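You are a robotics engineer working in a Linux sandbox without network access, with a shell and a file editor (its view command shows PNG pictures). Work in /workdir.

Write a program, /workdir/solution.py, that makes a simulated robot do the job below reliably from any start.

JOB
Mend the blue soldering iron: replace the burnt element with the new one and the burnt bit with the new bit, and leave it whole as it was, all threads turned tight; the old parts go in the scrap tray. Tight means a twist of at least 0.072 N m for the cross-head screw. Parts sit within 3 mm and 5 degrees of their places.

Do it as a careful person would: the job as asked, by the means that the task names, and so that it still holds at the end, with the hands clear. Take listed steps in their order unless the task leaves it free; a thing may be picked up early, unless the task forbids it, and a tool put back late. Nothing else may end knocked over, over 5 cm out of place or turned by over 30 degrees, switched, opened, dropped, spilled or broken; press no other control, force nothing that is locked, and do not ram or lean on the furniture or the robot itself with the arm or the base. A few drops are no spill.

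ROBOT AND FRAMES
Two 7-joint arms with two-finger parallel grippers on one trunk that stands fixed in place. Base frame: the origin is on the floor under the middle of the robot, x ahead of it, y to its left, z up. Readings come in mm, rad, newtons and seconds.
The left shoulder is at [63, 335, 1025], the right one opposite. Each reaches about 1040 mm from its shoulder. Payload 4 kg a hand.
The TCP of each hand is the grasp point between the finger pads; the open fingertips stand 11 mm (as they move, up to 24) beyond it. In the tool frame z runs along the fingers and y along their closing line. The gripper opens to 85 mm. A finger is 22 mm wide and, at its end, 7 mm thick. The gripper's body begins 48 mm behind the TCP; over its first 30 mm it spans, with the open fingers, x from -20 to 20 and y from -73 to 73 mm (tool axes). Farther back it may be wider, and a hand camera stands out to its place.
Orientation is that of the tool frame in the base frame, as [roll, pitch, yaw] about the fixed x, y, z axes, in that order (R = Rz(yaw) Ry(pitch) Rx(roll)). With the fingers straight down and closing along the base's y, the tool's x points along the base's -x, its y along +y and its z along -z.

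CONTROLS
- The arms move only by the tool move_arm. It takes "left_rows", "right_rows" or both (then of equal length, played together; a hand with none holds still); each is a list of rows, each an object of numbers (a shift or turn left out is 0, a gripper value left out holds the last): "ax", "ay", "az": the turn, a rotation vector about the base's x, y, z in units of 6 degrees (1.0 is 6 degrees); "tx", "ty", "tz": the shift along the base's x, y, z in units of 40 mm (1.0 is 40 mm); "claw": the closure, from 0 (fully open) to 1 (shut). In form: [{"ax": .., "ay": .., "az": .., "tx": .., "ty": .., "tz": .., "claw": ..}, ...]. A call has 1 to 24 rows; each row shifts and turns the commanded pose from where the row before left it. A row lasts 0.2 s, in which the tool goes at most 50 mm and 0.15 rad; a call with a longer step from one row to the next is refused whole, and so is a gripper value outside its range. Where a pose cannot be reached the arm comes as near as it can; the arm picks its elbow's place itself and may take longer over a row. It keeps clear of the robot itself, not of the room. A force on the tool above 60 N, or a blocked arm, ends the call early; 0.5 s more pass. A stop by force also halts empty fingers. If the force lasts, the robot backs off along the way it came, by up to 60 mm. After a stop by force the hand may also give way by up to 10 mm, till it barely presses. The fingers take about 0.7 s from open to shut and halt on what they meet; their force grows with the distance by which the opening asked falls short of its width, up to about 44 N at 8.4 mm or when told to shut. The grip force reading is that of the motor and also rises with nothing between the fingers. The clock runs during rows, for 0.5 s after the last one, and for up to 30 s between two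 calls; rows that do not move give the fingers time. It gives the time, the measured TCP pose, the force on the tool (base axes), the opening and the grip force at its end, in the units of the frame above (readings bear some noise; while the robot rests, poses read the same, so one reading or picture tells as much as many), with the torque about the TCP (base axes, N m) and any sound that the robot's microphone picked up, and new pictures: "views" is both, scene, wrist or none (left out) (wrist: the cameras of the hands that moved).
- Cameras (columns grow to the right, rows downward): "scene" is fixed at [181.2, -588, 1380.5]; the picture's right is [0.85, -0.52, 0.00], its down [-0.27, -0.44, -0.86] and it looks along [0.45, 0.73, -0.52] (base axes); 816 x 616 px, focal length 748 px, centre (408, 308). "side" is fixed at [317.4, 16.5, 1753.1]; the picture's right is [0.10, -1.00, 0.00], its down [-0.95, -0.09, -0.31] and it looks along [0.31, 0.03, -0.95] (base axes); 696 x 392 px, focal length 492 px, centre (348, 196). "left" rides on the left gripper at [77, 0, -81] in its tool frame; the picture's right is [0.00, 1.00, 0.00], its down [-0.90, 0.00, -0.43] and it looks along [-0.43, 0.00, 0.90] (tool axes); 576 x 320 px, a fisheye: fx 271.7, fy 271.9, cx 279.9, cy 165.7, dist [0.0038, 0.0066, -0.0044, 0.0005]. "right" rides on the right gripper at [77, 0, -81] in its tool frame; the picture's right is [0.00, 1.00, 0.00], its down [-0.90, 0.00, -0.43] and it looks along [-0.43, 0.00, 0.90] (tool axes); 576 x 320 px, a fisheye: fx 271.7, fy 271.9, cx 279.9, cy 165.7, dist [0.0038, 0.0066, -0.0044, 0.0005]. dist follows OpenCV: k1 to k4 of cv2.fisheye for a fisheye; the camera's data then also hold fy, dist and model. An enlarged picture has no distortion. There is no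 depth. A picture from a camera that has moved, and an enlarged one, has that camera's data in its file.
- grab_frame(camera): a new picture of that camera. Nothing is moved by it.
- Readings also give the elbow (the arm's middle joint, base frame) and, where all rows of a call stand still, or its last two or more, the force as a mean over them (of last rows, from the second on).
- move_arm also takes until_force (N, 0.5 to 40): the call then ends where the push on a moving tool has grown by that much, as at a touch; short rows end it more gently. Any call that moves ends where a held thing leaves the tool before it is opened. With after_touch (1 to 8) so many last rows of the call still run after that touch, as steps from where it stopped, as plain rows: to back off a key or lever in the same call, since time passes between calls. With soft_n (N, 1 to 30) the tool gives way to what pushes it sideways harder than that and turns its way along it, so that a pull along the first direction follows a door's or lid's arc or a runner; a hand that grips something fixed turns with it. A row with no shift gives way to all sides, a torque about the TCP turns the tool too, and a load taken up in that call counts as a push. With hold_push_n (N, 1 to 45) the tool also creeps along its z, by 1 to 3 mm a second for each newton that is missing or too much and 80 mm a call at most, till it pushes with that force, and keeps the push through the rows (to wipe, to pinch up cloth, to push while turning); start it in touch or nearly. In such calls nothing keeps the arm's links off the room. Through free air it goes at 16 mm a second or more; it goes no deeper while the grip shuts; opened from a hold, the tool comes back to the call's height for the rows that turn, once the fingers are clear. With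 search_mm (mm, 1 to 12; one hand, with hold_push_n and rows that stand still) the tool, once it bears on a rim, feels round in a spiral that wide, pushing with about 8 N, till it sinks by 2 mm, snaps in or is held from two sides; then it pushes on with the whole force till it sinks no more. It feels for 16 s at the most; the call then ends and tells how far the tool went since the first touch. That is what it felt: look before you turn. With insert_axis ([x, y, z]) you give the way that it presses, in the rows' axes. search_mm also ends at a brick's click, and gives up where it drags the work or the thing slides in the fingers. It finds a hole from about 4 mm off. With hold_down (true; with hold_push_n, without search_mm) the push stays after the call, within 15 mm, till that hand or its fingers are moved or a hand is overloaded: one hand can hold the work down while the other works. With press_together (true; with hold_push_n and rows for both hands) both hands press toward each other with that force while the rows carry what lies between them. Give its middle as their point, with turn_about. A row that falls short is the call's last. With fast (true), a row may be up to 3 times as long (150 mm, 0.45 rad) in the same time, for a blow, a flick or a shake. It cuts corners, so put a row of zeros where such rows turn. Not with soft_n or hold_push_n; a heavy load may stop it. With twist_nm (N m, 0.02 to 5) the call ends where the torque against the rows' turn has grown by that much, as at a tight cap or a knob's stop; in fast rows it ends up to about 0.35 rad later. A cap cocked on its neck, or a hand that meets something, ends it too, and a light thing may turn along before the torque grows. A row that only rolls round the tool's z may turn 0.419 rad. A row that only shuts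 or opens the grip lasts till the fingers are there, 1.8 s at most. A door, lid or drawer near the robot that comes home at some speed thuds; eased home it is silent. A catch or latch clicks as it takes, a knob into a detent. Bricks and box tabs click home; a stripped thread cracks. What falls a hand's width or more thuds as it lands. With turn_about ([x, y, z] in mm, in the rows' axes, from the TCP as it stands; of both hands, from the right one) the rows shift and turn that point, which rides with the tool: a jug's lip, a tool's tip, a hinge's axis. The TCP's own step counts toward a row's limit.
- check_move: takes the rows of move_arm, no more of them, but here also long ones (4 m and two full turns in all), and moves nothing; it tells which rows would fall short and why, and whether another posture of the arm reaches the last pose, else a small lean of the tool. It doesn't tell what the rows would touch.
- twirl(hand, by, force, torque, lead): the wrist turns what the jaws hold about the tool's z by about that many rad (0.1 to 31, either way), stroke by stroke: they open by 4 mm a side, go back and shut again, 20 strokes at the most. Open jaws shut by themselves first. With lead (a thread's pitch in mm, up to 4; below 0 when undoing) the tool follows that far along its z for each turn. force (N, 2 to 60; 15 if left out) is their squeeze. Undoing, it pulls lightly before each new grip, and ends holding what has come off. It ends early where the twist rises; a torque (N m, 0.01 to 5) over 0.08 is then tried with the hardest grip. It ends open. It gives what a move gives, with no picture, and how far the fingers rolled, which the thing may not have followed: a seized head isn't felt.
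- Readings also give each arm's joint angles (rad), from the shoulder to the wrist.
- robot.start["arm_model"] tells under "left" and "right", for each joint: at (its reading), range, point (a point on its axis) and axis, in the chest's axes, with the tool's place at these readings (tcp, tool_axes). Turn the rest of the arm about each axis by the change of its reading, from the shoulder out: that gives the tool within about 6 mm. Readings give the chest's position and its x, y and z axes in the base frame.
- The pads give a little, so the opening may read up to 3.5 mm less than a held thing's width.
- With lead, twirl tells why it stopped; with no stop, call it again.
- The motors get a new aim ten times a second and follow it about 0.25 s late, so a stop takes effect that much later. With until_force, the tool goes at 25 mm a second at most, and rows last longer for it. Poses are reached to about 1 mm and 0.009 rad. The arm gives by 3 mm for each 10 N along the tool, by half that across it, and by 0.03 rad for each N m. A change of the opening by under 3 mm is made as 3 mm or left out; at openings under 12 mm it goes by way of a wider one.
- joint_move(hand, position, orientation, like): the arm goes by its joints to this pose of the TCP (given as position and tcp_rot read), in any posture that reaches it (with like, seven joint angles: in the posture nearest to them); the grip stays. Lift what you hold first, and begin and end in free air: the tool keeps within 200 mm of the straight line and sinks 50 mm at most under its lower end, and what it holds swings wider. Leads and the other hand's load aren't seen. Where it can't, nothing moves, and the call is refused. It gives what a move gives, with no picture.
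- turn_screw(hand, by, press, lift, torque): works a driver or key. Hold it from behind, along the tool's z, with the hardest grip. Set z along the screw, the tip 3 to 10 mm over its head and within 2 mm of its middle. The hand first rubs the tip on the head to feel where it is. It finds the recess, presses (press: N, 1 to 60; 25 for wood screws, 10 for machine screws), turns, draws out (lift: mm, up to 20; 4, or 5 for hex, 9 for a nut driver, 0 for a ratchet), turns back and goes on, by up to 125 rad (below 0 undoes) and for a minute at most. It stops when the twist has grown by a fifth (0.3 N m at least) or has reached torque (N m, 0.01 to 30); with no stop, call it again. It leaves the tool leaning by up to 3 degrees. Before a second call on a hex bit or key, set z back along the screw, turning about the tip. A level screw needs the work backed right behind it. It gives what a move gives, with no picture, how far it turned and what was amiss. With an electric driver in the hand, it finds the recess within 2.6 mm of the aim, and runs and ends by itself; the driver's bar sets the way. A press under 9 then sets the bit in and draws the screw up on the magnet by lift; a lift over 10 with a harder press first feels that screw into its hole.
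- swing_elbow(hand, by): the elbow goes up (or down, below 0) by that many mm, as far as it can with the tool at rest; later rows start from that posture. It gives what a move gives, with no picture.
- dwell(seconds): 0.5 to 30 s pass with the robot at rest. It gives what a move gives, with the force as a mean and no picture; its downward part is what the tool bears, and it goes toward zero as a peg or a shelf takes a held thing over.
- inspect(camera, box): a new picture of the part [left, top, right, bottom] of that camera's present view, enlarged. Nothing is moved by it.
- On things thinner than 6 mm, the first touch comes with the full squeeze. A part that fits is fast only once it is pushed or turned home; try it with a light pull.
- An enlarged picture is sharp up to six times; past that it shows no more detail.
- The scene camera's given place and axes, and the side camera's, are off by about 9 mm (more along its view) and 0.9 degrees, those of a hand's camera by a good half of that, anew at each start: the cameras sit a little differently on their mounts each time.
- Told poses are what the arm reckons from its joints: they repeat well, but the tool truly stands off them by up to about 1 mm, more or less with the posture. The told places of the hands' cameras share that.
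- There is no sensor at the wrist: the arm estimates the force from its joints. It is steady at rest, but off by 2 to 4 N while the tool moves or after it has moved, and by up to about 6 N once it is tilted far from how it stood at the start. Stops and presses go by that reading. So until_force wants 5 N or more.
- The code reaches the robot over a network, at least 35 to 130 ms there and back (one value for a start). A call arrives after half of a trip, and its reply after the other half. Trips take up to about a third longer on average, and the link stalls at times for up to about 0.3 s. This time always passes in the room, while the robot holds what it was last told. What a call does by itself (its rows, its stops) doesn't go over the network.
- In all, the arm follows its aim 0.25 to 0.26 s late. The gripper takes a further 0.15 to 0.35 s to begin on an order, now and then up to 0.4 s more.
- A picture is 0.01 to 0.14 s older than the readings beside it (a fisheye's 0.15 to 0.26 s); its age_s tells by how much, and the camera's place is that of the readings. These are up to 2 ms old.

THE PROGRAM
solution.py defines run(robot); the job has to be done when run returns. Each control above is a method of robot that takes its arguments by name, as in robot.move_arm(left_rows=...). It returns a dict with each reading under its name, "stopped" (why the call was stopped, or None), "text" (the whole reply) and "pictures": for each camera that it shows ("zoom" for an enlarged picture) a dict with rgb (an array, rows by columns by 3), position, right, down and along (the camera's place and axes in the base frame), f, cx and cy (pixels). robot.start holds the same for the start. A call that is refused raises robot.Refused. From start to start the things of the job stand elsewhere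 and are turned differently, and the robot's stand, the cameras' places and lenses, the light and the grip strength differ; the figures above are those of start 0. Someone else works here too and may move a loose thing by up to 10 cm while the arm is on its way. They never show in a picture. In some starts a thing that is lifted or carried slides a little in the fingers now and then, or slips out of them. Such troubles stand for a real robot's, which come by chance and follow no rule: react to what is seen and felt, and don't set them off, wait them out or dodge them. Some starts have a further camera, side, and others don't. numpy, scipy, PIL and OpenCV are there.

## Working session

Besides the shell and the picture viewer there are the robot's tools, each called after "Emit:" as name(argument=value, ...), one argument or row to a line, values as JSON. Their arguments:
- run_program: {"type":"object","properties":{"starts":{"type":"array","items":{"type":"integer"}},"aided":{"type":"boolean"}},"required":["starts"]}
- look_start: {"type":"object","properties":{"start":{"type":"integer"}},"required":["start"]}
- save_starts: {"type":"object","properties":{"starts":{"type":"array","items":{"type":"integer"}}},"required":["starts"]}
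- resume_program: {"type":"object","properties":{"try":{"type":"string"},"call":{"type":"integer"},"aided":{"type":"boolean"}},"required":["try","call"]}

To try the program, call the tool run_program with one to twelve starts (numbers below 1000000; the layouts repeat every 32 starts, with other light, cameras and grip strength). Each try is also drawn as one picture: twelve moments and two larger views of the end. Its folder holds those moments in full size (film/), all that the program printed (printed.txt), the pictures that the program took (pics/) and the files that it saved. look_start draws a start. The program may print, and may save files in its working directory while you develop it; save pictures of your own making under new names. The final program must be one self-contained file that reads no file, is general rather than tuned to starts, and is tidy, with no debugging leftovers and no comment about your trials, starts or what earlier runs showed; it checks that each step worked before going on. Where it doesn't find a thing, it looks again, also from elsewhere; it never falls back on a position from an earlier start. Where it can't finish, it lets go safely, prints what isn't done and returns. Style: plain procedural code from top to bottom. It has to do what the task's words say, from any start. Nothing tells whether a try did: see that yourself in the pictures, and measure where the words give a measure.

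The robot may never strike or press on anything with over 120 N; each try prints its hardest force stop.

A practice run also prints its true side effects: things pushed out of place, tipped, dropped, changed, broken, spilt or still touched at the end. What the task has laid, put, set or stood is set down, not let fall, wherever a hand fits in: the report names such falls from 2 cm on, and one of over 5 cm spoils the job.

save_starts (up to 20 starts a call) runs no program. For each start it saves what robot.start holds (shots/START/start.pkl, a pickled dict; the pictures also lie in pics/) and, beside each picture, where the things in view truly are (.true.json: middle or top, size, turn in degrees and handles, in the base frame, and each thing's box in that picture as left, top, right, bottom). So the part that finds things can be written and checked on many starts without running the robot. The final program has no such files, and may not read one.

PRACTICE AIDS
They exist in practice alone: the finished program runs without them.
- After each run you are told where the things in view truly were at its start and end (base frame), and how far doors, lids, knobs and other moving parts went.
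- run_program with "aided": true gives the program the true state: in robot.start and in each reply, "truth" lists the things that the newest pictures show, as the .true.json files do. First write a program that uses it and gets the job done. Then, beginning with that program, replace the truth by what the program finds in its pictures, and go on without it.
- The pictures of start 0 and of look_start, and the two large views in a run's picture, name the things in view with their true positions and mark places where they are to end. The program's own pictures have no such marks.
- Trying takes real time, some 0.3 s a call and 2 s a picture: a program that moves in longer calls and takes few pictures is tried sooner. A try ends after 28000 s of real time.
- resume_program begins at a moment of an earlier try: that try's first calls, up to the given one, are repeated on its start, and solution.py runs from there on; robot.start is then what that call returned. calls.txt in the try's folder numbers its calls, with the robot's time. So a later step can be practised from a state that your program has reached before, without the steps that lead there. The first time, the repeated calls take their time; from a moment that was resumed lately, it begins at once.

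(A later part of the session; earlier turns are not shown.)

```bash
cd /workdir && cat src/p2.py src/p3.py src/p4.py
```

```text
# ---------------------------------------------------------------- the things' shapes

def rectangle(length, breadth, z, corner=0):
    x, y = length / 2, breadth / 2
    return ([((corner - x, s * y, z), (x - corner, s * y, z)) for s in (-1, 1)]
            + [((s * x, corner - y, z), (s * x, y - corner, z)) for s in (-1, 1)])


def ring(z, radius, bearings):
    return [(*(22 * heading(b))[:2], z, radius) for b in bearings]


# Colours as log(red / green), log(green / blue) and how far they may be off.
COLOURS = {"yellow": (0.21, 1.04, 0.5), "red": (0.7, 0.24, 0.33), "wood": (0.25, 0.45, 0.2), "orange": (0.42, 0.35, 0.2),
           "grey": (0.04, 0.06, 0.15)}
# profile: the round wall as (z, radius); rims: circles as (x, y, z, radius); edges: straight lines;
# spot: a point near its middle; size: how far it reaches from there; grain: the size of its telling features;
# rests: ways to rest on the bench as (tilt, height of the spot, colour of the spot).
SHAPES = {
    "screw": {"profile": [(0, 2.5), (9.5, 2.5), (9.5, 4.5), (19, 4.5)], "rims": [(0, 0, 19, 3.7), (0, 0, 9.5, 4.5), (0, 0, 0, 2.2)],
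              "spot": (0, 0, 14), "size": 15, "grain": 1, "rests": [(90, 4.5, None)]},
    "head": {"rims": [(0, 0, 18.8, 2.8), (0, 0, 9.5, 4.5)]},
    "bit": {"profile": [(0, 4), (46.5, 4), (62, 0.8)], "rims": [(0, 0, 0, 4)],
            "spot": (0, 0, 50), "size": 45, "grain": 2.5, "rests": [(0, 50, None), (90, 4, None)]},
    "element": {"profile": [(0, 6), (11, 6), (11, 30), (12.5, 30), (12.5, 9.15), (99, 9.15)],
                "rims": [(0, 0, 12.5, 30), (0, 0, 11, 30), (0, 0, 12.5, 9.15), (0, 0, 99, 9.15), (0, 0, 99, 4.4)]
                + ring(12.5, 2.9, range(0, 360, 60)),
                "spot": (0, 0, 50), "size": 55, "grain": 4.5, "rests": [(0, 50, None), (103.5, 20, "grey")]},
    "driver": {"profile": [(1, 7), (4, 12.5), (7, 15.3), (11, 16.3), (50, 16.3), (62, 15.3), (79, 12.4), (85, 12), (94.5, 13.1),
                           (97.5, 12.7), (100.5, 11.5), (103.1, 8), (104, 3), (188.5, 3), (188.5, 2.55), (200.5, 2.55), (204, 0.9)],
               "rims": [(0, 0, 16, 16.3), (0, 0, 79, 12.4), (0, 0, 101, 11), (0, 0, 188.5, 3), (0, 0, 204, 0.9)],
               "spot": (0, 0, 92), "size": 112, "grain": 5, "rests": [(91.8, 13, "orange")]},
    "iron": {"profile": [(-14, 30), (-2, 30)], "rims": [(0, 0, -2, 30), (0, 0, -14, 30)],
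             "spot": (0, 0, 0), "size": 40, "grain": 5, "rests": [(0, 142, None)]},
    "tray": {"edges": rectangle(160, 120, 25, 10), "spot": (0, 0, 4), "size": 100, "grain": 6, "rests": [(0, 4, "yellow")]},
    "rack": {"edges": rectangle(160, 50, 22), "rims": [(x, 0, 22, 2.7) for x in (-60, -30, 0)] + [(52, 0, 22, 7.1)],
             "spot": (15, 0, 22), "size": 90, "grain": 5, "rests": [(0, 22, "red")]},
    "spares": {"edges": rectangle(140, 50, 22), "rims": [(-30, 0, 22, 7.3), (45, 0, 22, 5)],
               "spot": (0, 0, 22), "size": 75, "grain": 5, "rests": [(0, 22, "wood")]},
    "pivot": {},
    "pad": {"edges": [((0, y, -15), (0, y, 15)) for y in (-2.5, 2.5)] + [((0, -2, z), (0, 2, z)) for z in (-17, 17)] * 2},
}
THICKNESS = {"screw": 9, "bit": 8, "element": 18, "driver": 27}
# Room that a thing takes up: walls from a to b in its frame, their half width and their height above the line.
BULK = {
    "screw": [((0, 0, 3), (0, 0, 15), 4.5, 4)],
    "bit": [((0, 0, 4), (0, 0, 58), 4, 4)],
    "element": [((0, 0, 9), (0, 0, 90), 11, 9)] + [((0, 0, 11), 21 * heading(b) + 11 * UP, 9, 1) for b in range(0, 360, 45)],
    "driver": [((0, 0, 17), (0, 0, 87), 17, 17), ((0, 0, 100), (0, 0, 201), 3, 3)],
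    "iron": [((0, 0, 0), (0, 0, 0), 30, 0), ((32, -8, 0), (32, 8, 0), 11, -78), ((0, -20, 0), (0, -36, 0), 8, -78)]
    + [((x, -32, 0), (x, 32, 0), 27, -136) for x in (-10, 15, 40)]
    + [((x, -300, 0), (x, 140, 0), 30, top) for x, top in ((255, -75), (290, 0), (330, 125))],      # with the leaflet behind it
    "tray": [(a, b, 3, 28) for a, b in rectangle(154, 114, 0)],
    "rack": [((-60, 0, 0), (60, 0, 0), 28, 22)],
    "spares": [((-50, 0, 0), (50, 0, 0), 28, 22)],
}
# Flat tops that a loose part may come to rest on: middle and half size in the thing's frame, height over the bench.
TOPS = {"iron": ((15, 0), (50, 55), 6), "tray": ((0, 0), (77, 57), 4), "rack": ((0, 0), (80, 25), 22),
        "spares": ((0, 0), (70, 25), 22)}


# ---------------------------------------------------------------- pictures

MOUNT = np.array([77.0, 0, -81]), about(Y, -25.42) @ about(UP, 90)


def snap(hand, box):
    """An enlarged picture from a hand's camera, taken at rest."""
    time.sleep(0.3)
    picture = call("inspect", camera=hand, box=[int(v) for v in box])["pictures"]["zoom"]
    return {"hand": hand, "tool": pose(hand), "opening": width(hand), "rgb": picture["rgb"],
            "f": picture["f"], "centre": np.array([picture["cx"], picture["cy"]]) - 0.5}


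def look(hand, point, reach):
    """A picture of all that lies within reach of a point."""
    seen = place(invert(join(pose(hand), state["mounts"][hand])), point)
    aside = np.hypot(*seen[:2]) + 1e-6
    middle = 272 * np.arctan2(aside, seen[2]) * seen[:2] / aside + (280, 166)
    half = np.clip(272 * reach / np.linalg.norm(seen), 27, 159)
    middle = np.clip(middle, (half + 90, half), (470 - half, 320 - half))
    return snap(hand, np.r_[middle - half, middle + half])


def camera(view):
    return join(view["tool"], state["mounts"][view["hand"]])


def project(view, points):
    seen = place(invert(camera(view)), points)
    return seen[..., :2] / np.maximum(seen[..., 2:], 1) * view["f"] + view["centre"]


def rays(view, pixels):
    return np.concatenate([(pixels - view["centre"]) / view["f"], np.ones_like(pixels[..., :1])], -1) @ camera(view)[1].T


# ---------------------------------------------------------------- fitting shapes to pictures

@functools.lru_cache(None)
def sample_shape(kind, spacing):
    """Points and tangents on a shape's edges; heights, radii and slopes on its round wall."""
    shape = SHAPES[kind]
    points, tangents, wall = [np.empty((0, 3))], [np.empty((0, 3))], [np.empty((0, 3))]
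    for x, y, z, radius in shape.get("rims", ()):
        angles = np.linspace(0, 2 * np.pi, int(6 * radius / spacing + 12 / max(spacing, 2)), endpoint=False)
        out = np.c_[np.cos(angles), np.sin(angles), 0 * angles]
        points.append(out * radius + (x, y, z))
        tangents.append(np.cross(UP, out))
    for a, b in np.array(shape.get("edges", ()), float):
        points.append(np.linspace(a, b, 2 * int(np.linalg.norm(b - a) / spacing) + 3)[1::2])
        tangents.append(unit(b - a) + 0 * points[-1])
    profile = np.array(shape.get("profile", ()), float)
    for a, b in zip(profile, profile[1:]):
        if b[0] - a[0] > 2.5:
            steps = np.linspace(a, b, 2 * int((b[0] - a[0] + 4) / spacing) + 3)[1::2]
            wall.append(np.c_[steps, np.full(len(steps), (b[1] - a[1]) / (b[0] - a[0]))])
    return np.vstack(points), np.vstack(tangents), np.vstack(wall).T


def outline(view, kind, positions, axes, spacing):
    """For many poses of a shape: the points of its edges and silhouette, their pixels and the lines' normals there."""
    points, tangents, (z, radius, slope) = sample_shape(kind, spacing)
    eye = ((camera(view)[0] - positions)[:, None] @ axes)[:, 0]
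    cosine = (radius - slope * (z - eye[:, 2:])) / np.hypot(eye[:, :1], eye[:, 1:2])
    points, tangents = [np.tile(points, (len(eye), 1, 1))], [np.tile(tangents, (len(eye), 1, 1))]
    for sign in (-1, 1):
        angle = np.arctan2(eye[:, 1:2], eye[:, :1]) + sign * np.arccos(np.clip(cosine, -1, 1))
        out = np.stack([np.cos(angle), np.sin(angle), 0 * angle], -1)
        points.append(out * radius[:, None] + z[:, None] * UP)
        tangents.append((out * slope[:, None] + UP) * (np.abs(cosine) < 0.9)[..., None])
    points = np.concatenate(points, 1) @ np.swapaxes(axes, 1, 2) + positions[:, None]
    pixels = project(view, points)
    along = project(view, points + np.concatenate(tangents, 1) @ np.swapaxes(axes, 1, 2)) - pixels
    return points, pixels, along[..., ::-1] * (1, -1) / (np.linalg.norm(along, axis=-1, keepdims=True) + 1e-6)


def behind_fingers(view, points):
    start = place(invert(view["tool"]), points)
    way = state["mounts"][view["hand"]][0] - start
    tip, half = fingertip(view["opening"]), view["opening"] / 2
    hidden = np.zeros(points.shape[:-1], bool)
    for low, high in (((-11.6, half + 1, tip - 39), (11.6, half + 9, tip - 1)), ((-11.6, half + 8, tip - 39), (11.6, half + 17, tip - 7)),
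                      ((-21, half + 1, -90), (21, 76, tip - 39)), ((-38, 0, -120), (38, 45, -55))):
        for mirror in ((1, 1, 1), (1, -1, 1)):
            cuts = (np.array([low, high])[:, None] * mirror - start.reshape(-1, 3)) / (way.reshape(-1, 3) + 1e-9)
            hidden |= (np.maximum(cuts.min(0).max(1), 0) < np.minimum(cuts.max(0).min(1), 1)).reshape(hidden.shape)
    return hidden


def behind_part(view, points, kind, frame):
    if kind in ("rack", "spares"):
        return (np.abs(place(invert(frame), points)) < (68, 24, 21.5)).all(1)
    if "profile" not in SHAPES[kind]:
        return np.zeros(len(points), bool)
    z, radius = np.array(SHAPES[kind]["profile"], float).T
    start = place(invert(frame), points)
    way = place(invert(frame), camera(view)[0]) - start
    nearest = np.maximum(-(start * way)[:, :2].sum(1) / (way * way)[:, :2].sum(1), 0.003)
    shares = np.c_[(z - start[:, 2:]) / way[:, 2:], nearest]
    limit = np.c_[np.tile(radius, (len(points), 1)), np.interp(start[:, 2] + nearest * way[:, 2], z, radius, 0, 0)]
    out = np.linalg.norm(start[:, None, :2] + shares[..., None] * way[:, None, :2], axis=-1)
    return ((out < limit - 0.3) & (shares > 0.002) & (shares < 1)).any(1)


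def sample(image, pixels):
    flat = np.resize(np.clip(pixels, -9, 9999).astype(np.float32), (pixels.size // 2000 + 1, 1000, 2))
    values = cv2.remap(image, flat, None, cv2.INTER_LINEAR).reshape(-1, image.shape[2])
    return values[:pixels.size // 2].reshape(pixels.shape[:-1] + image.shape[2:])


def doubled(normals):
    return np.stack([normals[..., 0] ** 2 - normals[..., 1] ** 2, 2 * normals[..., 0] * normals[..., 1]], -1)


def blurred(view, blur):
    return cv2.GaussianBlur(view["rgb"].astype(np.float32), (0, 0), float(np.clip(blur, 1, 15)))


def edge_map(view, blur):
    """The direction of the picture's edges as a doubled angle, at a blur of so many pixels."""
    blur = 1.4 ** round(np.log(np.clip(blur, 1, 15)) / np.log(1.4))
    if blur not in view:
        gy, gx = np.gradient(np.sqrt(blurred(view, blur) + 10) * blur, axis=(0, 1))
        view[blur] = np.dstack([(gx * gx - gy * gy).sum(2), 2 * (gx * gy).sum(2)]) / ((gx * gx + gy * gy).sum(2, keepdims=True) + 0.5)
    return view[blur]


def carried(parts, frame):
    """The parts, moved as one body till the first has that pose."""
    return [(parts[0][0], frame)] + [(kind, join(frame, join(invert(parts[0][1]), own))) for kind, own in parts[1:]]


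def fit(views, parts, spread, move):
    """Better a move of the parts, so that their outline lies on the edges in the views; gives what refine gives."""
    origin = parts[0][1]
    others = [(kind_of(name), frame) for name, frame in things.items()]
    others += [(kind_of(name), join(pose(hand), grasp)) for hand, (name, grasp) in held.items()]
    others = [(kind, frame) for kind, frame in others if all(kind != k or np.linalg.norm(frame[0] - f[0]) > 25 for k, f in parts)]
    for reach in np.geomspace(1.5, 0.35, 6):
        frame = join(origin, (move[:3], turn(move[3:])))
        moved = carried(parts, frame)
        rates, offsets, weights, scales = [], [], [], []
        for view in views:
            lines = [outline(view, kind, f[0][None], f[1][None], 1.5) for kind, f in moved]
            points, pixels, normals = (np.vstack([line[k][0] for line in lines]) for k in range(3))
            shown = normals.any(1) & (pixels > 5).all(1) & (pixels < np.array(view["rgb"].shape[1::-1]) - 6).all(1)
            if parts[0][0] != "pad":
                shown &= ~behind_fingers(view, points)
            for kind, f in moved + others:
                shown &= ~behind_part(view, points, kind, f)
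            points, pixels, normals = points[shown], pixels[shown], normals[shown]
            if len(points) < 8:
                continue
            eye, facing = camera(view)
            zoom = view["f"] / ((points - eye) @ facing[:, 2])
            push = np.c_[normals, -((pixels - view["centre"]) * normals).sum(1) / view["f"]] @ facing.T
            offset, weight = nearest_edges(view, pixels, normals, max(2, reach * zoom.mean()))
            rates.append(np.c_[push @ origin[1], np.cross(points - frame[0], push) @ origin[1]])
            offsets.append(offset / zoom)
            weights.append(weight)
            scales.append(np.maximum(0.2, 0.8 / zoom))
        if not rates:
            return origin, 0
        rates, offsets, weights, scales = np.vstack(rates), np.hstack(offsets), np.hstack(weights), np.hstack(scales)
        step = np.zeros(6)
        for scale in np.geomspace(reach, reach / 4, 5):
            trust = weights / (1 + ((offsets - rates @ step) / np.maximum(scale, scales)) ** 2) ** 2 / (4 * scales) ** 2
            step = np.linalg.solve(rates.T @ (rates * trust[:, None]) + np.diag(spread ** -2), rates.T @ (trust * offsets) - move / spread ** 2)
        move = move + step
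    agree = weights @ (np.abs(offsets - rates @ step) < 1.5 * scales)
    return join(origin, (move[:3], turn(move[3:]))), agree / max(len(weights) + 10, 0.25 * len(shown))


def nearest_edges(view, pixels, normals, reach):
    """How far the best edge lies from each pixel along its normal, and how clear it is."""
    image, edges = blurred(view, 1), edge_map(view, 1)
    steps = np.arange(-reach - 1, reach + 1.01, 0.5)
    across = pixels[:, None] + normals[:, None] * steps[:, None]
    cut = sum(sample(image, across + k * normals[:, None, ::-1] * (1, -1)) for k in (-1.5, 0, 1.5)) / 3
    slope = np.linalg.norm(cut[:, 2:] - cut[:, :-2], axis=2) / np.sqrt(cut[:, 1:-1].mean(2) + 10)
    peak = (slope[:, 1:-1] >= slope[:, 2:]) & (slope[:, 1:-1] > slope[:, :-2])
    merit = np.sqrt(slope[:, 1:-1]) * peak * np.exp(-(steps[2:-2] / reach) ** 2)
    best, each = merit.argmax(1) + 1, np.arange(len(pixels))
    a, b, c = (slope[each, best + k] for k in (-1, 0, 1))
    offset = steps[best + 1] + np.clip(0.25 * (a - c) / np.minimum(a - 2 * b + c, -1e-6), -0.25, 0.25)
    straight = (unit(sample(edges, across[each, best + 1]) + 1e-9) * doubled(normals)).sum(1) > 0.7
    return offset, np.clip(b / 0.8, 0, 1) * peak.any(1) * straight


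def rate_poses(views, parts, positions, axes, slack, spacing):
    """How well edges run along the parts' outlines, to within slack, for many poses of the first part."""
    score = np.zeros(len(positions))
    for view in views:
        seen = np.flatnonzero((np.abs(project(view, positions) - 288) < 288 + 1e9 * (len(positions) < 999)).all(1))
        for some in np.array_split(seen, len(seen) // 3000 + 1) if len(seen) else ():
            edges = edge_map(view, 0.6 * slack * view["f"] / np.linalg.norm(positions[seen[::50]] - camera(view)[0], axis=1).mean())
            for kind, (offset, turned) in carried(parts, (np.zeros(3), np.eye(3))):
                _, pixels, normals = outline(view, kind, positions[some] + axes[some] @ offset, axes[some] @ turned, spacing)
                score[some] += (sample(edges, pixels) * doubled(normals)).sum((1, 2))
    return score


def refine(views, parts, spread):
    """Move parts as one body, by about spread (mm and degrees, in the first part's axes), onto the edges in the views.

    Gives the first part's pose and the share of the visible outline that lies on edges.
    """
    origin, dice = parts[0][1], np.random.default_rng(0)
    spread = np.maximum(spread, 1e-3) * np.repeat([1, np.pi / 180], 3)
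    moves, stride = np.zeros((1, 6)), 1.0
    for slack in np.geomspace(max(spread[:3].max() / 2, 0.6), 0.5, 3):
        moves = np.vstack([moves, moves[dice.integers(len(moves), size=500)] + dice.normal(size=(500, 6)) * stride])
        shifts, turns = np.split(moves * spread, 2, 1)
        score = rate_poses(views, parts, place(origin, shifts), origin[1] @ turn(turns), slack, max(3, 2 * slack))
        moves = moves[np.argsort(0.01 * score.max() * (moves ** 2).sum(1) - score)[:15]]
        stride *= 0.4
    return fit(views, parts, spread, moves[0] * spread)


def rate_colour(views, points, colour, blur):
    """Above 0 where the views mostly show that colour."""
    score = np.zeros(len(points))
    for view in views:
        rgb = sample(blurred(view, blur * view["f"] / np.linalg.norm(points - camera(view)[0], axis=1).mean()), project(view, points))
        off = np.linalg.norm(-np.diff(np.log(rgb + 5)) - COLOURS[colour][:2], axis=1) / COLOURS[colour][2]
        score += np.maximum(1 - off ** 2, -0.3) * (rgb.min(1) > 0) * ~behind_fingers(view, points)
    return score


def contrast(view, grid, grain, hidden=False):
    """How each place of a grid stands out from its surroundings in a view; not a number where it is hidden."""
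    zoom = view["f"] / np.linalg.norm(grid.mean((0, 1)) - camera(view)[0])
    rgb = sample(blurred(view, grain * zoom / 2), project(view, grid))
    shown = cv2.erode(((rgb.min(2) > 0) & ~(behind_fingers(view, grid) | hidden)).astype(np.float32), np.ones((5, 5)))
    levels = np.dstack([np.log(rgb + 10), np.ones_like(shown)]) * shown[..., None]
    fine, coarse = (cv2.GaussianBlur(levels, (0, 0), blur / grain) + 1e-6 for blur in (1.8, 8))
    return np.where(shown[..., None], fine / fine[..., 3:] - coarse / coarse[..., 3:], np.nan)


def rate_change(views, grid, grain, skip):
    """Above 0 where all the views show something that was not there at first and is no part of a known thing."""
    before = [contrast(view, grid, grain) for view in state["first views"]]
    changes, coarse = [], grid[::3, ::3]
    for view in views:
        way = camera(view)[0] - coarse
        room = np.min([gaps(coarse + way * rise / way[..., 2:], 0, skip) for rise in np.linspace(0, 15, 10) ** 2], 0)
        now = contrast(view, grid, grain, cv2.resize(room, grid.shape[1::-1]) < 1)
        changes += [np.linalg.norm(now - then, axis=2) for then in before]
    return np.nan_to_num(np.fmin.reduce(changes)) - 0.15


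@functools.lru_cache(None)
def screw_surface():
    """Points on a screw, about its middle; their normals; and whether they are on the thread."""
    profile = np.array([(0, 0), (0, 2.4), (9.5, 2.4), (9.5, 4.5), (18, 4.5), (19, 3.5), (19, 2.8), (16, 0)])
    out = np.array([heading(degrees) for degrees in range(0, 360, 5)])
    rings = [(z, radius, *unit(b - a)) for a, b in zip(profile, profile[1:])
             for z, radius in np.linspace(a, b, int(3 * np.linalg.norm(b - a)) + 2)]
    z, radius, rise, spread = np.repeat(rings, len(out), 0).T[..., None]
    out = np.tile(out, (len(rings), 1))
    return out * radius + (z - 9.5) * UP, out * rise - spread * UP, ((z < 9.5) & (rise > 0)).ravel()


def screw_image(axes, way):
    """How grey a screw looks from a direction, cast on the level of its middle at a pixel to the mm; and its mask."""
    points, normals, thread = screw_surface()
    points, halfway = points @ axes.T, unit(way + UP) @ axes
    facing = normals @ halfway
    facing[thread] = np.hypot(np.maximum(facing[thread], 0), 0.9 * halfway[2])
    grey = np.clip((facing - 0.6) / 0.3, -0.25, 1) * np.where(thread, 0.72, 1)
    order = np.argsort(points @ way)
    columns, rows = np.clip(2 * (points - np.outer(points[:, 2], way / way[2]))[order, :2] + 41, 0, 81).astype(int).T
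    image = np.zeros((82, 82, 2), np.float32)
    image[rows, columns] = np.c_[grey[order], np.ones_like(grey)]
    image, cover = cv2.split(cv2.resize(cv2.GaussianBlur(image, (0, 0), 1.2), (41, 41), interpolation=cv2.INTER_AREA))
    return image, cv2.dilate((cover > 0.3).astype(np.uint8), cv2.getStructuringElement(cv2.MORPH_ELLIPSE, (9, 9)))


def match_screw(views, grid, free, skip):
    """The likeliest pose of a loose screw on the free places of a grid, and its quality.

    Its edges are too faint to go by: only the faces that mirror the ceiling are grey, the others mirror the bench.
    """
    trusts = [cv2.dilate(rate_change([view], grid + 2.5 * UP, 1, skip).astype(np.float32), np.ones((13, 13))) for view in views]
    inner, found = np.s_[20:-20, 20:-20], []
    for tilt, height, yaws in ((0, 9.5, [0]), (180, 9.5, [0]), (90, 4.5, range(0, 360, 6))):
        middles = grid + height * UP
        greys = [np.sqrt(sample(blurred(view, 1), project(view, middles))) @ np.float32((-0.6, 0, 1)) for view in views]
        for axes in (about(UP, yaw) @ about(Y, tilt) for yaw in yaws):
            score = 0
            for view, grey, trust in zip(views, greys, trusts):
                image, mask = screw_image(axes, unit(camera(view)[0] - grid.mean((0, 1))))
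                match = cv2.matchTemplate(grey, image, cv2.TM_CCOEFF_NORMED, mask=mask)
                score += np.where(np.abs(match) < 0.99, match, 0) * np.clip(trust / 0.2, 0, 1)[inner] * (free & (grey != 0))[inner]
            found.append((score.max() / len(views) - 0.15, middles[inner].reshape(-1, 3)[score.argmax()], axes))
    quality, middle, axes = max(found, key=lambda each: each[0])
    axes = axes if abs(axes[2, 2]) < 0.7 else about(Y, 180)     # upright, it is gripped low whichever end is up
    return (middle - 9.5 * axes[:, 2], axes), quality


def search(views, parts, middle, reach, passed=()):
    """Find parts, the first of which rests on the bench within reach (x, y) of middle; gives its pose and the fit's quality.

    The places in passed and other known things of the same shape are passed over.
    """
    kind, shape = parts[0][0], SHAPES[parts[0][0]]
    spot, grain, found = np.array(shape["spot"], float), shape["grain"], [(None, 0)]
    itself = [name for name, frame in things.items() if frame is parts[0][1]]
    twins = [place(frame, spot) for name, frame in things.items() if kind_of(name) == kind and name not in itself]
    grid = np.dstack(np.meshgrid(*[np.arange(m - r, m + r, grain) for m, r in zip(middle, reach)], [state["bench"]]))
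    for name in TOPS.keys() & things.keys() if kind in THICKNESS else ():
        offset, half, top = TOPS[name]
        grid[(np.abs(place(invert(things[name]), grid)[..., :2] - offset) < half).all(2), 2] += top
    free = np.ones(grid.shape[:2], bool)
    for point in [*twins, *passed, *decoys * (grain < 3)]:
        free &= np.linalg.norm((grid - point)[..., :2], axis=2) > min(0.6 * shape["size"], 50)
    if kind == "screw":
        return match_screw(views, grid, free, itself)
    changed = rate_change(views, grid + 2.5 * UP, grain, itself)[free] if grain < 3 else None
    for tilt, height, colour in shape["rests"]:
        anchors = grid[free] + height * UP
        score = rate_colour(views, anchors, colour, grain / 3) if colour else changed
        if score is not None:
            anchors = anchors[np.argsort(-score)[:min(3000, (score > 0).sum())]]
        yaws = np.arange(0, 360, 100 * grain / shape["size"]) if colour or tilt == 90 else (0, 60)
        axes = np.tile([about(UP, yaw) @ about(Y, tilt) for yaw in yaws], (len(anchors), 1, 1))
        positions = np.repeat(anchors, len(yaws), 0) - axes @ spot
        keep = np.argsort(-rate_poses(views, parts, positions, axes, grain, 4 * grain))[:900]
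        positions, axes = positions[keep], axes[keep]
        score = rate_poses(views, parts, positions, axes, 0.8 * grain, grain)
        for _ in range(min(6, len(score))):
            guess = positions[score.argmax()], axes[score.argmax()]
            score[np.linalg.norm(positions - guess[0], axis=1) + 30 * np.linalg.norm(axes - guess[1], axis=(1, 2)) < 5 * grain] = -1e9
            near = sorted(views, key=lambda view: np.abs(project(view, place(guess, spot)) - (288, 230)).max())[:3]
            lean, spin = 3 * (tilt % 180 > 0), 15 if "profile" in shape else 3
            found.append(refine(near, carried(parts, guess), (grain / 1.5, grain / 1.5, 2, lean, lean, spin)))
            if "edges" in shape:        # it looks much the same from both ends
                found.append(refine(near, carried(parts, spun(found[-1][0], 180)), (1, 1, 1, 0, 0, 1)))
    return max(found, key=lambda each: each[1])
```

```bash
cd /workdir && cat src/p5.py src/p6.py
```

```text
# ---------------------------------------------------------------- calibrating the hands' cameras

def bench_matches(views):
    """Spots of the bench's grain that two views share, as (view, pixels, view, pixels)."""
    sift, found, pairs = cv2.SIFT_create(3000, contrastThreshold=0.005), [], []
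    grid = np.dstack(np.meshgrid(np.arange(380, 880.0), np.arange(-650, 650.0), [state["bench"]]))
    for view in views:
        pixels = project(view, grid).astype(np.float32)
        flat = cv2.remap(cv2.cvtColor(view["rgb"], cv2.COLOR_RGB2GRAY), pixels, None, cv2.INTER_LINEAR)
        inside = (pixels > 5).all(2) & (pixels < (570, 350)).all(2)
        keys, marks = sift.detectAndCompute(flat, inside.astype(np.uint8))
        spots = np.array([key.pt for key in keys]).reshape(-1, 2)
        if len(spots) > 15:
            found.append((view, spots, marks, project(view, np.c_[spots, 0 * spots[:, 0]] + grid[0, 0])))
    for a, b in itertools.combinations(found, 2):
        near = (np.linalg.norm(a[1][:, None] - b[1], axis=2) < 60).astype(np.uint8)
        same = [(m[0].queryIdx, m[0].trainIdx) for m in cv2.BFMatcher().knnMatch(a[2], b[2], 2, mask=near)
                if len(m) == 2 and m[0].distance < 0.7 * m[1].distance]
        if len(same) > 15:
            i, j = np.array(same).T
            good = cv2.findHomography(a[1][i], b[1][j], cv2.RANSAC, 1.0)[1].ravel() > 0
            if good.sum() > 15:
                pairs.append((a[0], a[3][i[good]], b[0], b[3][j[good]]))
    return pairs


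def on_level(view, pixels, height):
    eye, ways = camera(view)[0], rays(view, pixels)
    return eye + ways * (height - eye[2]) / ways[..., 2:]


def find_pads(view):
    """Where the middle of the finger pads is seen, in the camera's axes, and where it is, in the tool's."""
    middle = np.array([11, 0, fingertip(view["opening"]) - 20.5])
    frame = join(view["tool"], (middle, np.eye(3)))
    parts = [("pad", shifted(frame, frame[1][:, 1] * s * (view["opening"] / 2 + 4.1))) for s in (-1, 1)]
    found, quality = refine([view], parts, (1.5, 1, 3, 0, 0, 0))
    return place(invert(camera(view)), frame[0] + found[0] - parts[0][1][0]), middle, quality


def calibrate(hand, views, pad_views):
    """Find how the camera sits on the hand, from the bench's grain and the finger pads; gives the bench's height."""
    pairs, pads = bench_matches(views), []
    if len(pairs) < 3:
        raise Failed("the %s camera could not be calibrated" % hand)

    def misfit(x):
        mount = state["mounts"][hand] = MOUNT[0] + x[:3], about(x[3:6], 1) @ MOUNT[1]
        grain = [(on_level(a, p, x[6]) - on_level(b, q, x[6])).ravel() * (200 / (200 + len(p))) for a, p, b, q in pairs]
        fingers = [np.tile(place(mount, seen) - middle, 100) for seen, middle, quality in pads if quality > 0.35]
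        return np.concatenate(grain + fingers + [x[:3] / 3])

    x = np.r_[np.zeros(6), state["bench"]]
    for _ in range(3):
        x = least_squares(misfit, x, loss="soft_l1", f_scale=0.5).x
        misfit(x)
        pads[:] = [find_pads(view) for view in pad_views]
    return x[6]


# ---------------------------------------------------------------- finding the things

SCREWS = {"first screw": 180, "second screw": 300, "third screw": 60}       # their bearings on the iron
# Feet of the parts in their hosts' frames; the iron's origin is the middle of the flange's top.
ELEMENT_SEAT, BIT_SEAT, SPARE_BIT_SEAT = (0, 0, -12.5), (0, 0, 64), (45, 0, 6)
TIGHT, LOOSE = -9.5, -4.5
WORK_AREA = (620, 0), (215, 520)
OVERVIEWS = ((600, 250, 1100, 170, 5), (500, 230, 1080, 170, 30), (470, 70, 1120, 180, 25), (580, 330, 1080, 90, 25),
             (560, 260, 1090, 20, 0))


def upright(point):
    return np.array(point, float), np.eye(3)


def screw_seat(name, height):
    return upright(22 * heading(SCREWS[name]) + height * UP)


def put_on(name, host, seat):
    things[name], hosts[name] = join(things[host], seat), host


def group(name):
    """The names of a thing's host and of all that sits on it, the host first."""
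    host = hosts.get(name, name)
    return [host] + [guest for guest in things if hosts.get(guest) == host]


def parts_of(names):
    return [(kind_of(name), things[name]) for name in names]


def move_group(names, frame):
    things.update(zip(names, [own for _, own in carried(parts_of(names), frame)]))


def overviews(hand, askew=0):
    views = []
    park(other_hand(hand))
    for x, y, z, side, tilt in OVERVIEWS:
        begin_route(hand, [[(np.array([x, y * SIDE[hand], z], float), tool_axes(side * SIDE[hand] + askew, tilt))]], width(hand))
        views.append(snap(hand, (120, 0, 440, 320)))
    park(hand)
    return views


def survey():
    """Calibrate both cameras and find all the things of the job."""
    views, heights = [], []
    for hand in HANDS:
        own = overviews(hand)
        pad_views = [snap(hand, (130, 180, 430, 320))]
        set_fingers(hand, 8)
        pad_views.append(snap(hand, (230, 180, 330, 280)))
        set_fingers(hand, 85)
        heights.append(calibrate(hand, own, pad_views))
        views += own
    state["bench"], state["first views"] = np.mean(heights), list(views)
    guests = {"iron": {"old element": upright(ELEMENT_SEAT), "old bit": upright(BIT_SEAT),
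                       **{name: screw_seat(name, TIGHT) for name in SCREWS}},
              "spares": {"new bit": upright(SPARE_BIT_SEAT)}}
    for name in ("iron", "tray", "rack", "spares", "driver", "new element"):
        parts = [(kind_of(name), upright((0, 0, 0)))] + [(kind_of(guest), seat) for guest, seat in guests.get(name, {}).items()]
        frame, quality = search(views, parts, *WORK_AREA)
        if quality < 0.5:
            views += overviews("left", 25) + overviews("right", 25)
            frame, quality = search(views, parts, *WORK_AREA)
        if quality < 0.45:
            raise Failed("the %s was not found" % name)
        things[name] = frame
        for guest, seat in guests.get(name, {}).items():
            put_on(guest, name, seat)
    decoys[:] = place(things["iron"], [(x, y, 0) for x in (-24, 48) for y in (-40, 40)])       # the stand's own screws


def sight(hand, name, rise=0):
    """Measure where a thing's host stands now; gives the view if it was seen. On the iron it looks so high up."""
    names = group(name)
    parts, shape = parts_of(names), SHAPES[kind_of(names[0])]
    middle = place(parts[0][1], shape["spot"])
    if names[0] == "iron":
        view = look(hand, middle + (10 + rise / 2) * UP, 45 + 0.6 * rise)
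        frame, quality = refine([view], parts, (2, 2, 2, 0, 0, 0.7))
    else:
        view = look(hand, middle, shape["size"] + 70)
        lean = 2 * (parts[0][1][1][2, 2] < 0.9)
        near = refine([view], parts, (2, 2, 2, lean, lean, 10 if "profile" in shape else 2))
        far = search([view], parts, middle[:2], [min(3 * shape["size"], 110)] * 2)
        frame, quality = far if far[1] > near[1] + 0.05 else near
        if shape is SHAPES["element"] and quality > 0.45:
            frame = refine([view], carried(parts, frame), (0, 0, 0, 0, 0, 30))[0]
        if "edges" in shape and names != ["rack"] and frame[1][:, 0] @ parts[0][1][1][:, 0] < 0:
            frame, quality = refine([view], carried(parts, spun(frame, 180)), (1, 1, 1, 0, 0, 1))
    if quality > 0.45:
        move_group(names, frame)
    return view if quality > 0.45 else None


def seen_at(view, name):
    """Whether a part is seen where it should sit on its host; its pose is brought up to date."""
    frame, quality = refine([view], parts_of([name]), (0.7, 0.7, 1.5, 0.7, 0.7, 2 if kind_of(name) == "element" else 0))
    if quality > 0.27:
        things[name] = frame
    return quality > 0.27


def confirm(hand, name, rise=0):
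    """Look for a thing where it should be, also from higher up, else search the bench; tell whether it was there."""
    for attempt in range(3):
        if attempt:
            shift_by(hand, 30 * UP - 15 * pose(hand)[1][:, 2], step=10, until_force=10)
        view = sight(hand, name, rise)
        if view and (name not in hosts or seen_at(view, name)):
            return True
    lost = name if view else group(name)[0]
    if lost == "iron":
        raise Failed("the iron is not seen")
    hunt(lost, things[lost][0])
    return False


def look_over(spot, height, reach, tilts):
    """Views of all within reach of a spot on the bench; with the tool's tilt at 25 the camera looks straight down."""
    hand, target, views = HANDS[bool(spot[1] < 0)], np.array([*spot, state["bench"]]), []
    park(other_hand(hand))
    for tilt in tilts:
        routes = [[backed((target, tool_axes(side, tilt)), height + more)] for side in range(100, 280, 20) for more in (0, 60, 130)]
        eyes = np.array([place(tool, MOUNT[0]) for tool, in routes])
        hidden = np.min([gaps(target + share * (eyes - target), 0) for share in np.linspace(0.15, 0.8, 14)], 0) < 5
        with contextlib.suppress(NoWay):
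            begin_route(hand, routes, width(hand), extra=np.arange(len(routes)) % 3 + 2 * hidden)
            if hand not in held and width(hand) < 80:
                set_fingers(hand, 85)
            views.append(look(hand, target, reach))
    return views


def sightings(parts, place_lost):
    """Look over the bench, from the place where a thing was lost outward, and closely at all that seems to be it."""
    shape, passed = SHAPES[parts[0][0]], []
    height, stride = (170, 130) if shape["grain"] < 3 else (270, 190)
    margin, tilt = ((50, 25), (110, 10), (20, 45), (80, 25))[state["vain hunts"] % 4]
    spots = itertools.product(*[np.arange(middle - half + margin, middle + half, stride) for middle, half in zip(*WORK_AREA)])
    for spot in sorted([place_lost[:2], *spots], key=lambda spot: np.linalg.norm(np.subtract(spot, place_lost[:2]))):
        views = look_over(spot, height, 200, [tilt])
        for _ in range(3 * len(views)):
            frame, quality = search(views, parts, spot, (200, 200), passed)
            if quality < 0.38:
                break
            passed.append(place(frame, shape["spot"]))
            closer = look_over(passed[-1][:2], height, shape["size"] + 45, [25, 55])
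            if closer:
                yield search(closer, parts, passed[-1][:2], (40, 40))


def hunt(name, place_lost=(*WORK_AREA[0], 0)):
    """Find a thing anywhere on the bench."""
    names, best = [name] if name in hosts else group(name), (None, 0.4)
    last_known = {each: things.pop(each) for each in names if each in things}
    parts = [(kind_of(each), last_known.get(each, upright(place_lost))) for each in names]
    try:
        for found in sightings(parts, place_lost):
            best = max(best, found, key=lambda each: each[1])
            if best[1] > 0.5:
                break
    finally:
        things.update(last_known)
    if best[0] is None:
        state["vain hunts"] += 1        # the next one looks from other places
        raise Failed("the %s was not found again" % name)
    hosts.pop(name, None)
    things.update(zip(names, [own for _, own in carried(parts, best[0])]))
    for hand in HANDS:
        park(hand)
```

```bash
cd /workdir && cat src/p7.py
```

```text
# ---------------------------------------------------------------- taking, carrying and setting down

# Grips as (tilt of the tool against the part's axis, height on the part, where that point lies in the tool frame).
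GRIPS = {
    ("screw", "standing"): [(74, 11.5, (-11.7, 0, 22.1)), (66, 11.5, (-11.4, 0, 23.6))],
    ("screw", "lying"): [(90, 11.5, (-11, 0, 21.5))],
    ("bit", "standing"): [(75, 39, (0, 0, 18)), (62, 41, (0, 0, 18))],
    ("bit", "lying"): [(90, 39, (0, 0, 21.5))],
    ("element", "standing"): [(tilt, 32, (0, 0, 15)) for tilt in (70, 58)] + [(80, 65, (0, 0, 15))],
    ("element", "lying"): [(75, 32, (0, 0, 15)), (88, 55, (0, 0, 15))],
    ("driver", "lying"): [(90, 86, (0, 0, 13))],
}
# Holds for a thing that is hard to get at: height on the part, thickness there and the fingers' skew against its axis.
HOLDS = {"screw": [(14, 9, 0), (9.5, 19, 90)], "bit": [(39, 8, 0), (12, 8, 0), (31, 62, 90)],
         "element": [(55, 18, 0), (32, 18, 0), (85, 18, 0)], "driver": [(86, 27, 0), (35, 33, 0), (125, 6, 0)]}
OPENING = {"screw": 17, "bit": 22, "element": 40, "driver": 42}
DEEPEST = {"screw": 9.5, "bit": 23, "element": 11, "driver": 0}      # how far a part goes into a hole


def grip_pose(frame, toward, tilt, height, spot):
    """The tool's pose for a grip on a round part, with the wrist in the direction toward."""
    axes = frame[1] @ tool_axes(bearing(toward @ frame[1]), tilt)
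    return place(frame, (0, 0, height)) - axes @ spot, axes


def stands(frame):
    return frame[1][2, 2] > 0.7


def lies(frame):
    return abs(frame[1][2, 2]) < 0.7


def on_iron(frame):
    off = frame[0] - things["iron"][0]
    return np.linalg.norm(off[:2]) < 30 and off[2] > -20


def rise_of(frame):
    """How far over the flange there is something to see, if the work is on the iron."""
    return max((frame[0] - things["iron"][0])[2], 0)


def clear_of_tube(name, frame, tool):
    """A screw on the iron can be reached only from the outside."""
    if kind_of(name) != "screw" or not on_iron(frame):
        return True
    return unit((frame[0] - things["iron"][0])[:2]) @ unit(-tool[1][:2, 2]) > np.cos(np.radians(35))


def ways_to_take(name, grip):
    """Directions for the wrist, and for each the route into the grip and up."""
    frame = things[name]
    towards = [heading(side) for side in range(0, 360, 6)] if stands(frame) else [UP]
    tools = [(toward, grip_pose(frame, toward, *grip)) for toward in towards]
    tools = [(toward, tool) for toward, tool in tools if clear_of_tube(name, frame, tool)]
    return [toward for toward, _ in tools], [[backed(tool, 55), tool, shifted(tool, 30 * UP)] for _, tool in tools]


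def ways_to_set(name, grasp, goals):
    """Numbers and spins of the goals, and for each the route: look-out, before, above, at the goal and away."""
    kind, choices, routes = kind_of(name), [], []
    for number, goal in enumerate(goals):
        spins = range(0, 360, 60 if kind == "element" else 6) if stands(goal) else [bearing(UP @ goal[1]) - bearing(-grasp[1][2])]
        for spin in spins:
            tool = join(spun(goal, spin), invert(grasp))
            if clear_of_tube(name, goal, tool):
                above = shifted(tool, (DEEPEST[kind] + 14 if stands(goal) else 100) * UP)
                before = look_out = shifted(above, -70 * stands(goal) * unit(tool[1][:, 2] * (1, 1, 0)))
                if on_iron(goal):
                    look_out = things["iron"][0] - tool[1] @ (-10, 55 * (kind == "element"), 125), tool[1]
                choices.append((number, spin))
                routes.append([look_out, before, above, tool, backed(tool, 55)])
    return choices, routes


def choose_grip(name, goals, hands):
    """The cost, hand and grip that do best both for taking the thing and for setting it at one of the goals."""
    kind, rated = kind_of(name), []
    for hand in hands:
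        for rank, grip in enumerate(GRIPS[kind, "standing" if stands(things[name]) else "lying"]):
            routes = ways_to_take(name, grip)[1]
            taking = rate_routes(hand, routes, OPENING[kind], [name])[0].min()
            setting = 15 * (taking > 10)
            if goals and not setting:
                grasp = join(invert(routes[0][1]), things[name])
                setting = rate_routes(hand, ways_to_set(name, grasp, goals)[1], OPENING[kind], [name])[0].min()
            rated.append((taking + setting + 0.4 * rank, hand, grip))
    return min(rated, key=lambda each: each[0])


def see_grasp(hand, view=None, spread=(1.5, 0.3, 1.5, 0.3, 2, 0.3)):
    """Measure how the held thing lies between the fingers; spread is in the tool's axes. Tell whether it was seen."""
    name, grasp = held[hand]
    shape = SHAPES[kind_of(name)]
    view = view or look(hand, place(join(pose(hand), grasp), shape["spot"]), shape["size"] + 15)
    tool = pose(hand)
    parts = [("pivot", join(tool, upright((0, 0, 16)))), (kind_of(name), join(tool, grasp))]
    near, far = refine([view], parts, spread), refine([view], parts, 2.5 * np.array(spread))
    frame, quality = far if far[1] > near[1] + 0.08 else near
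    if quality > 0.3:
        frame = carried(parts, frame)[1][1]
        if kind_of(name) == "element":
            frame = refine([view], [("element", frame)], (0, 0, 0, 0, 0, 6))[0]
        held[hand] = name, join(invert(tool), frame)
    return quality > 0.3


def back_off(hand, opening, distance):
    set_fingers(hand, opening)
    move_to(hand, backed(pose(hand), distance), step=15)


def grip_and_lift(hand, name, tool, spot, thinnest, thickest):
    """Move into the grip, shut the fingers and lift; tell whether the thing came along, else back off."""
    kind, opening = kind_of(name), width(hand)
    stopped = move_to(hand, backed(tool, 30)) or move_to(hand, backed(tool, 3), step=5, until_force=8)
    if not stopped:
        settle(hand, spot, place(tool, spot), 0.7, 3)
        set_fingers(hand, 0)
    if stopped or not thinnest < width(hand) < thickest:
        back_off(hand, opening, 55)
        return False
    frame, host = things.pop(name), hosts.pop(name, None)
    homes.setdefault(name, frame)
    sideways = (place(tool, spot) - place(pose(hand), spot)) @ tool[1][:, 1]
    held[hand] = name, shifted(join(invert(pose(hand)), frame), -sideways * Y)
    if shift_by(hand, (DEEPEST[kind] + 12) * UP, step=4, until_force=15 if kind == "screw" else 40):
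        del held[hand]
        things[name] = frame
        hosts.update({name: host} if host else {})
        back_off(hand, opening, 55)
        raise Failed("the %s does not come off" % name)
    return True


def loose_grip(name, hold, side, tilt):
    """A grip with the pads' lowest corner: the tool's pose and the spot in its frame; side counts from a lying part's axis."""
    (height, thickness, skew), frame = hold, things[name]
    axes = tool_axes(side + lies(frame) * (bearing(frame[1][:, 2]) + skew), tilt)
    inset = (min(THICKNESS[kind_of(name)] / 2, 9) - 1) / np.abs(axes[2]).sum()
    spot = np.array([inset - 11, 0, fingertip(thickness) - inset])
    return (place(frame, (0, 0, height)) - axes @ spot, axes), spot


def set_in_the_open(hand, spot, tilt):
    """Set the held thing down on a free place that both hands reach; it is held at that spot of the tool frame."""
    name, grasp = held[hand]
    body = place(grasp, np.linspace(0, SHAPES[kind_of(name)]["profile"][-1][0], 9)[:, None] * UP)
    options = []
    for x, y, side in itertools.product((480, 520, 560), range(-300, 301, 40), range(0, 360, 45)):
        axes = tool_axes(side, tilt)
        tool = np.array([x, y, state["bench"] + 12]) - axes @ spot, axes
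        points = place(tool, body)
        room = min(gaps(points, 0, bench=False).min(), points[:, 0].min() - 390, 90)
        options.append((0.005 * abs(y) + 0.1 * (90 - room), tool))
    costs, tools = zip(*sorted(options, key=lambda each: each[0])[:60])
    tool = tools[begin_route(hand, [[shifted(tool, 80 * UP), tool] for tool in tools], width(hand) + 12, extra=np.array(costs))]
    shift_by(hand, -110 * UP, step=3, until_force=6)
    del held[hand]
    back_off(hand, width(hand) + 12, 90)
    hunt(name, place(tool, spot))


def lay_in_the_open(name):
    """Move a thing that is hard to get at to a free place, gripping it from whatever side there is room."""
    holds, sides, rated = HOLDS[kind_of(name)], list(itertools.product((0, 180), (0, 25, 45, 62))), []
    if not lies(things[name]):
        holds, sides = holds[:1], list(itertools.product(range(0, 360, 15), (45, 62)))
    for hand, (rank, hold) in itertools.product(HANDS, enumerate(holds)):
        tools = [loose_grip(name, hold, *side)[0] for side in sides]
        routes = [[backed(tool, 55), tool, shifted(tool, 30 * UP)] for tool in tools]
        rated.append((rate_routes(hand, routes, hold[1] + 10, [name])[0].min() + 0.5 * rank, hand, hold, routes))
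    _, hand, hold, routes = min(rated, key=lambda each: each[0])
    park(other_hand(hand))
    set_fingers(hand, hold[1] + 10)
    best = begin_route(hand, routes, hold[1] + 10, [name])
    if confirm(hand, name):
        (tool, spot), tilt = loose_grip(name, hold, *sides[best]), sides[best][1] * lies(things[name])
        if close(tool, routes[best][1], 5, 10) and grip_and_lift(hand, name, tool, spot, 3.5, hold[1] + 3):
            set_in_the_open(hand, spot, tilt)


def take(name, goals=(), hands=HANDS):
    """Grip a thing and lift it clear; gives the hand, or None if the thing turned out to be elsewhere."""
    kind = kind_of(name)
    for misses in range(9):
        cost, hand, grip = choose_grip(name, goals, hands)
        loose = name not in hosts
        if cost > 15 and hosts.get(name) != "iron" or loose and (misses % 4 == 3 or kind == "screw" and not lies(things[name])):
            lay_in_the_open(name)
            continue
        park(other_hand(hand))
        set_fingers(hand, OPENING[kind])
        towards, routes = ways_to_take(name, grip)
        best = begin_route(hand, routes, OPENING[kind], [name])
        if not confirm(hand, name, rise_of(things[name])):
            return None
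        tool, widths = grip_pose(things[name], towards[best], *grip), THICKNESS[kind] + np.array([-2.5, 2.5])
        if close(tool, routes[best][1], 10, 7) and grip_and_lift(hand, name, tool, grip[2], *widths):
            return hand
    raise Failed("the %s could not be taken" % name)


def lower_into(hand, goal, depth):
    """Put the held part's foot into a hole of that depth, trying a little to each side if it lands on the rim."""
    foot, axes = held[hand][1][0], pose(hand)[1]
    forward, across = unit(axes[:, 2] * (1, 1, 0)), axes[:, 1]
    for off in (0, 1.3 * forward, -1.3 * forward, 1.3 * across, -1.3 * across):
        mouth = goal[0] + depth * UP + off
        for height in (8, 5):
            shift_by(hand, mouth + height * UP - place(pose(hand), foot))
        settle(hand, foot, mouth + 2.5 * UP, 0.6, 3)
        shift_by(hand, -(depth + 6) * UP, step=2, until_force=6)
        short = (place(pose(hand), foot) - goal[0])[2]
        if 1 < short < depth - 3:
            shift_by(hand, -(short + 4) * UP, step=2, until_force=12, soft_n=3)
            short = (place(pose(hand), foot) - goal[0])[2]
        if short < max(2.4, depth / 3):
            return True
        shift_by(hand, (depth - short + 10) * UP, step=4)
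    return False


def deliver(hand, host, seats, depth=0):
    """Set the held thing on one of the seats, given in the host's frame, and let go; depth is that of a seat's hole."""
    name = held[hand][0]
    kind = kind_of(name)
    for _ in range(6):
        goals = [join(things[host], seat) if host else seat for seat in seats]
        choices, routes = ways_to_set(name, held[hand][1], goals)
        best = begin_route(hand, routes, width(hand))
        (number, spin), (_, before, _, planned, _) = choices[best], routes[best]
        if host and not confirm(hand, host, rise_of(goals[number])):
            continue
        see_grasp(hand)
        goal = spun(join(things[host], seats[number]) if host else seats[number], spin)
        tool = join(goal, invert(held[hand][1]))
        if not close(tool, planned, 10, 2.5):
            continue
        if depth:
            move_to(hand, before)
            done = not move_to(hand, shifted(tool, (DEEPEST[kind] + 14) * UP), until_force=10) and lower_into(hand, goal, depth)
        else:
            move_to(hand, shifted(tool, 15 * UP), until_force=10)
            shift_by(hand, -35 * UP, step=3, until_force=6)
            done = (pose(hand)[0] - tool[0])[2] < 6
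        if done:
            del held[hand]
            things[name] = goal
            hosts.update({name: host} if depth else {})
            back_off(hand, OPENING[kind], 55 if depth else 90)
            return
        shift_by(hand, 15 * UP)
    raise Failed("the %s could not be set down" % name)
```

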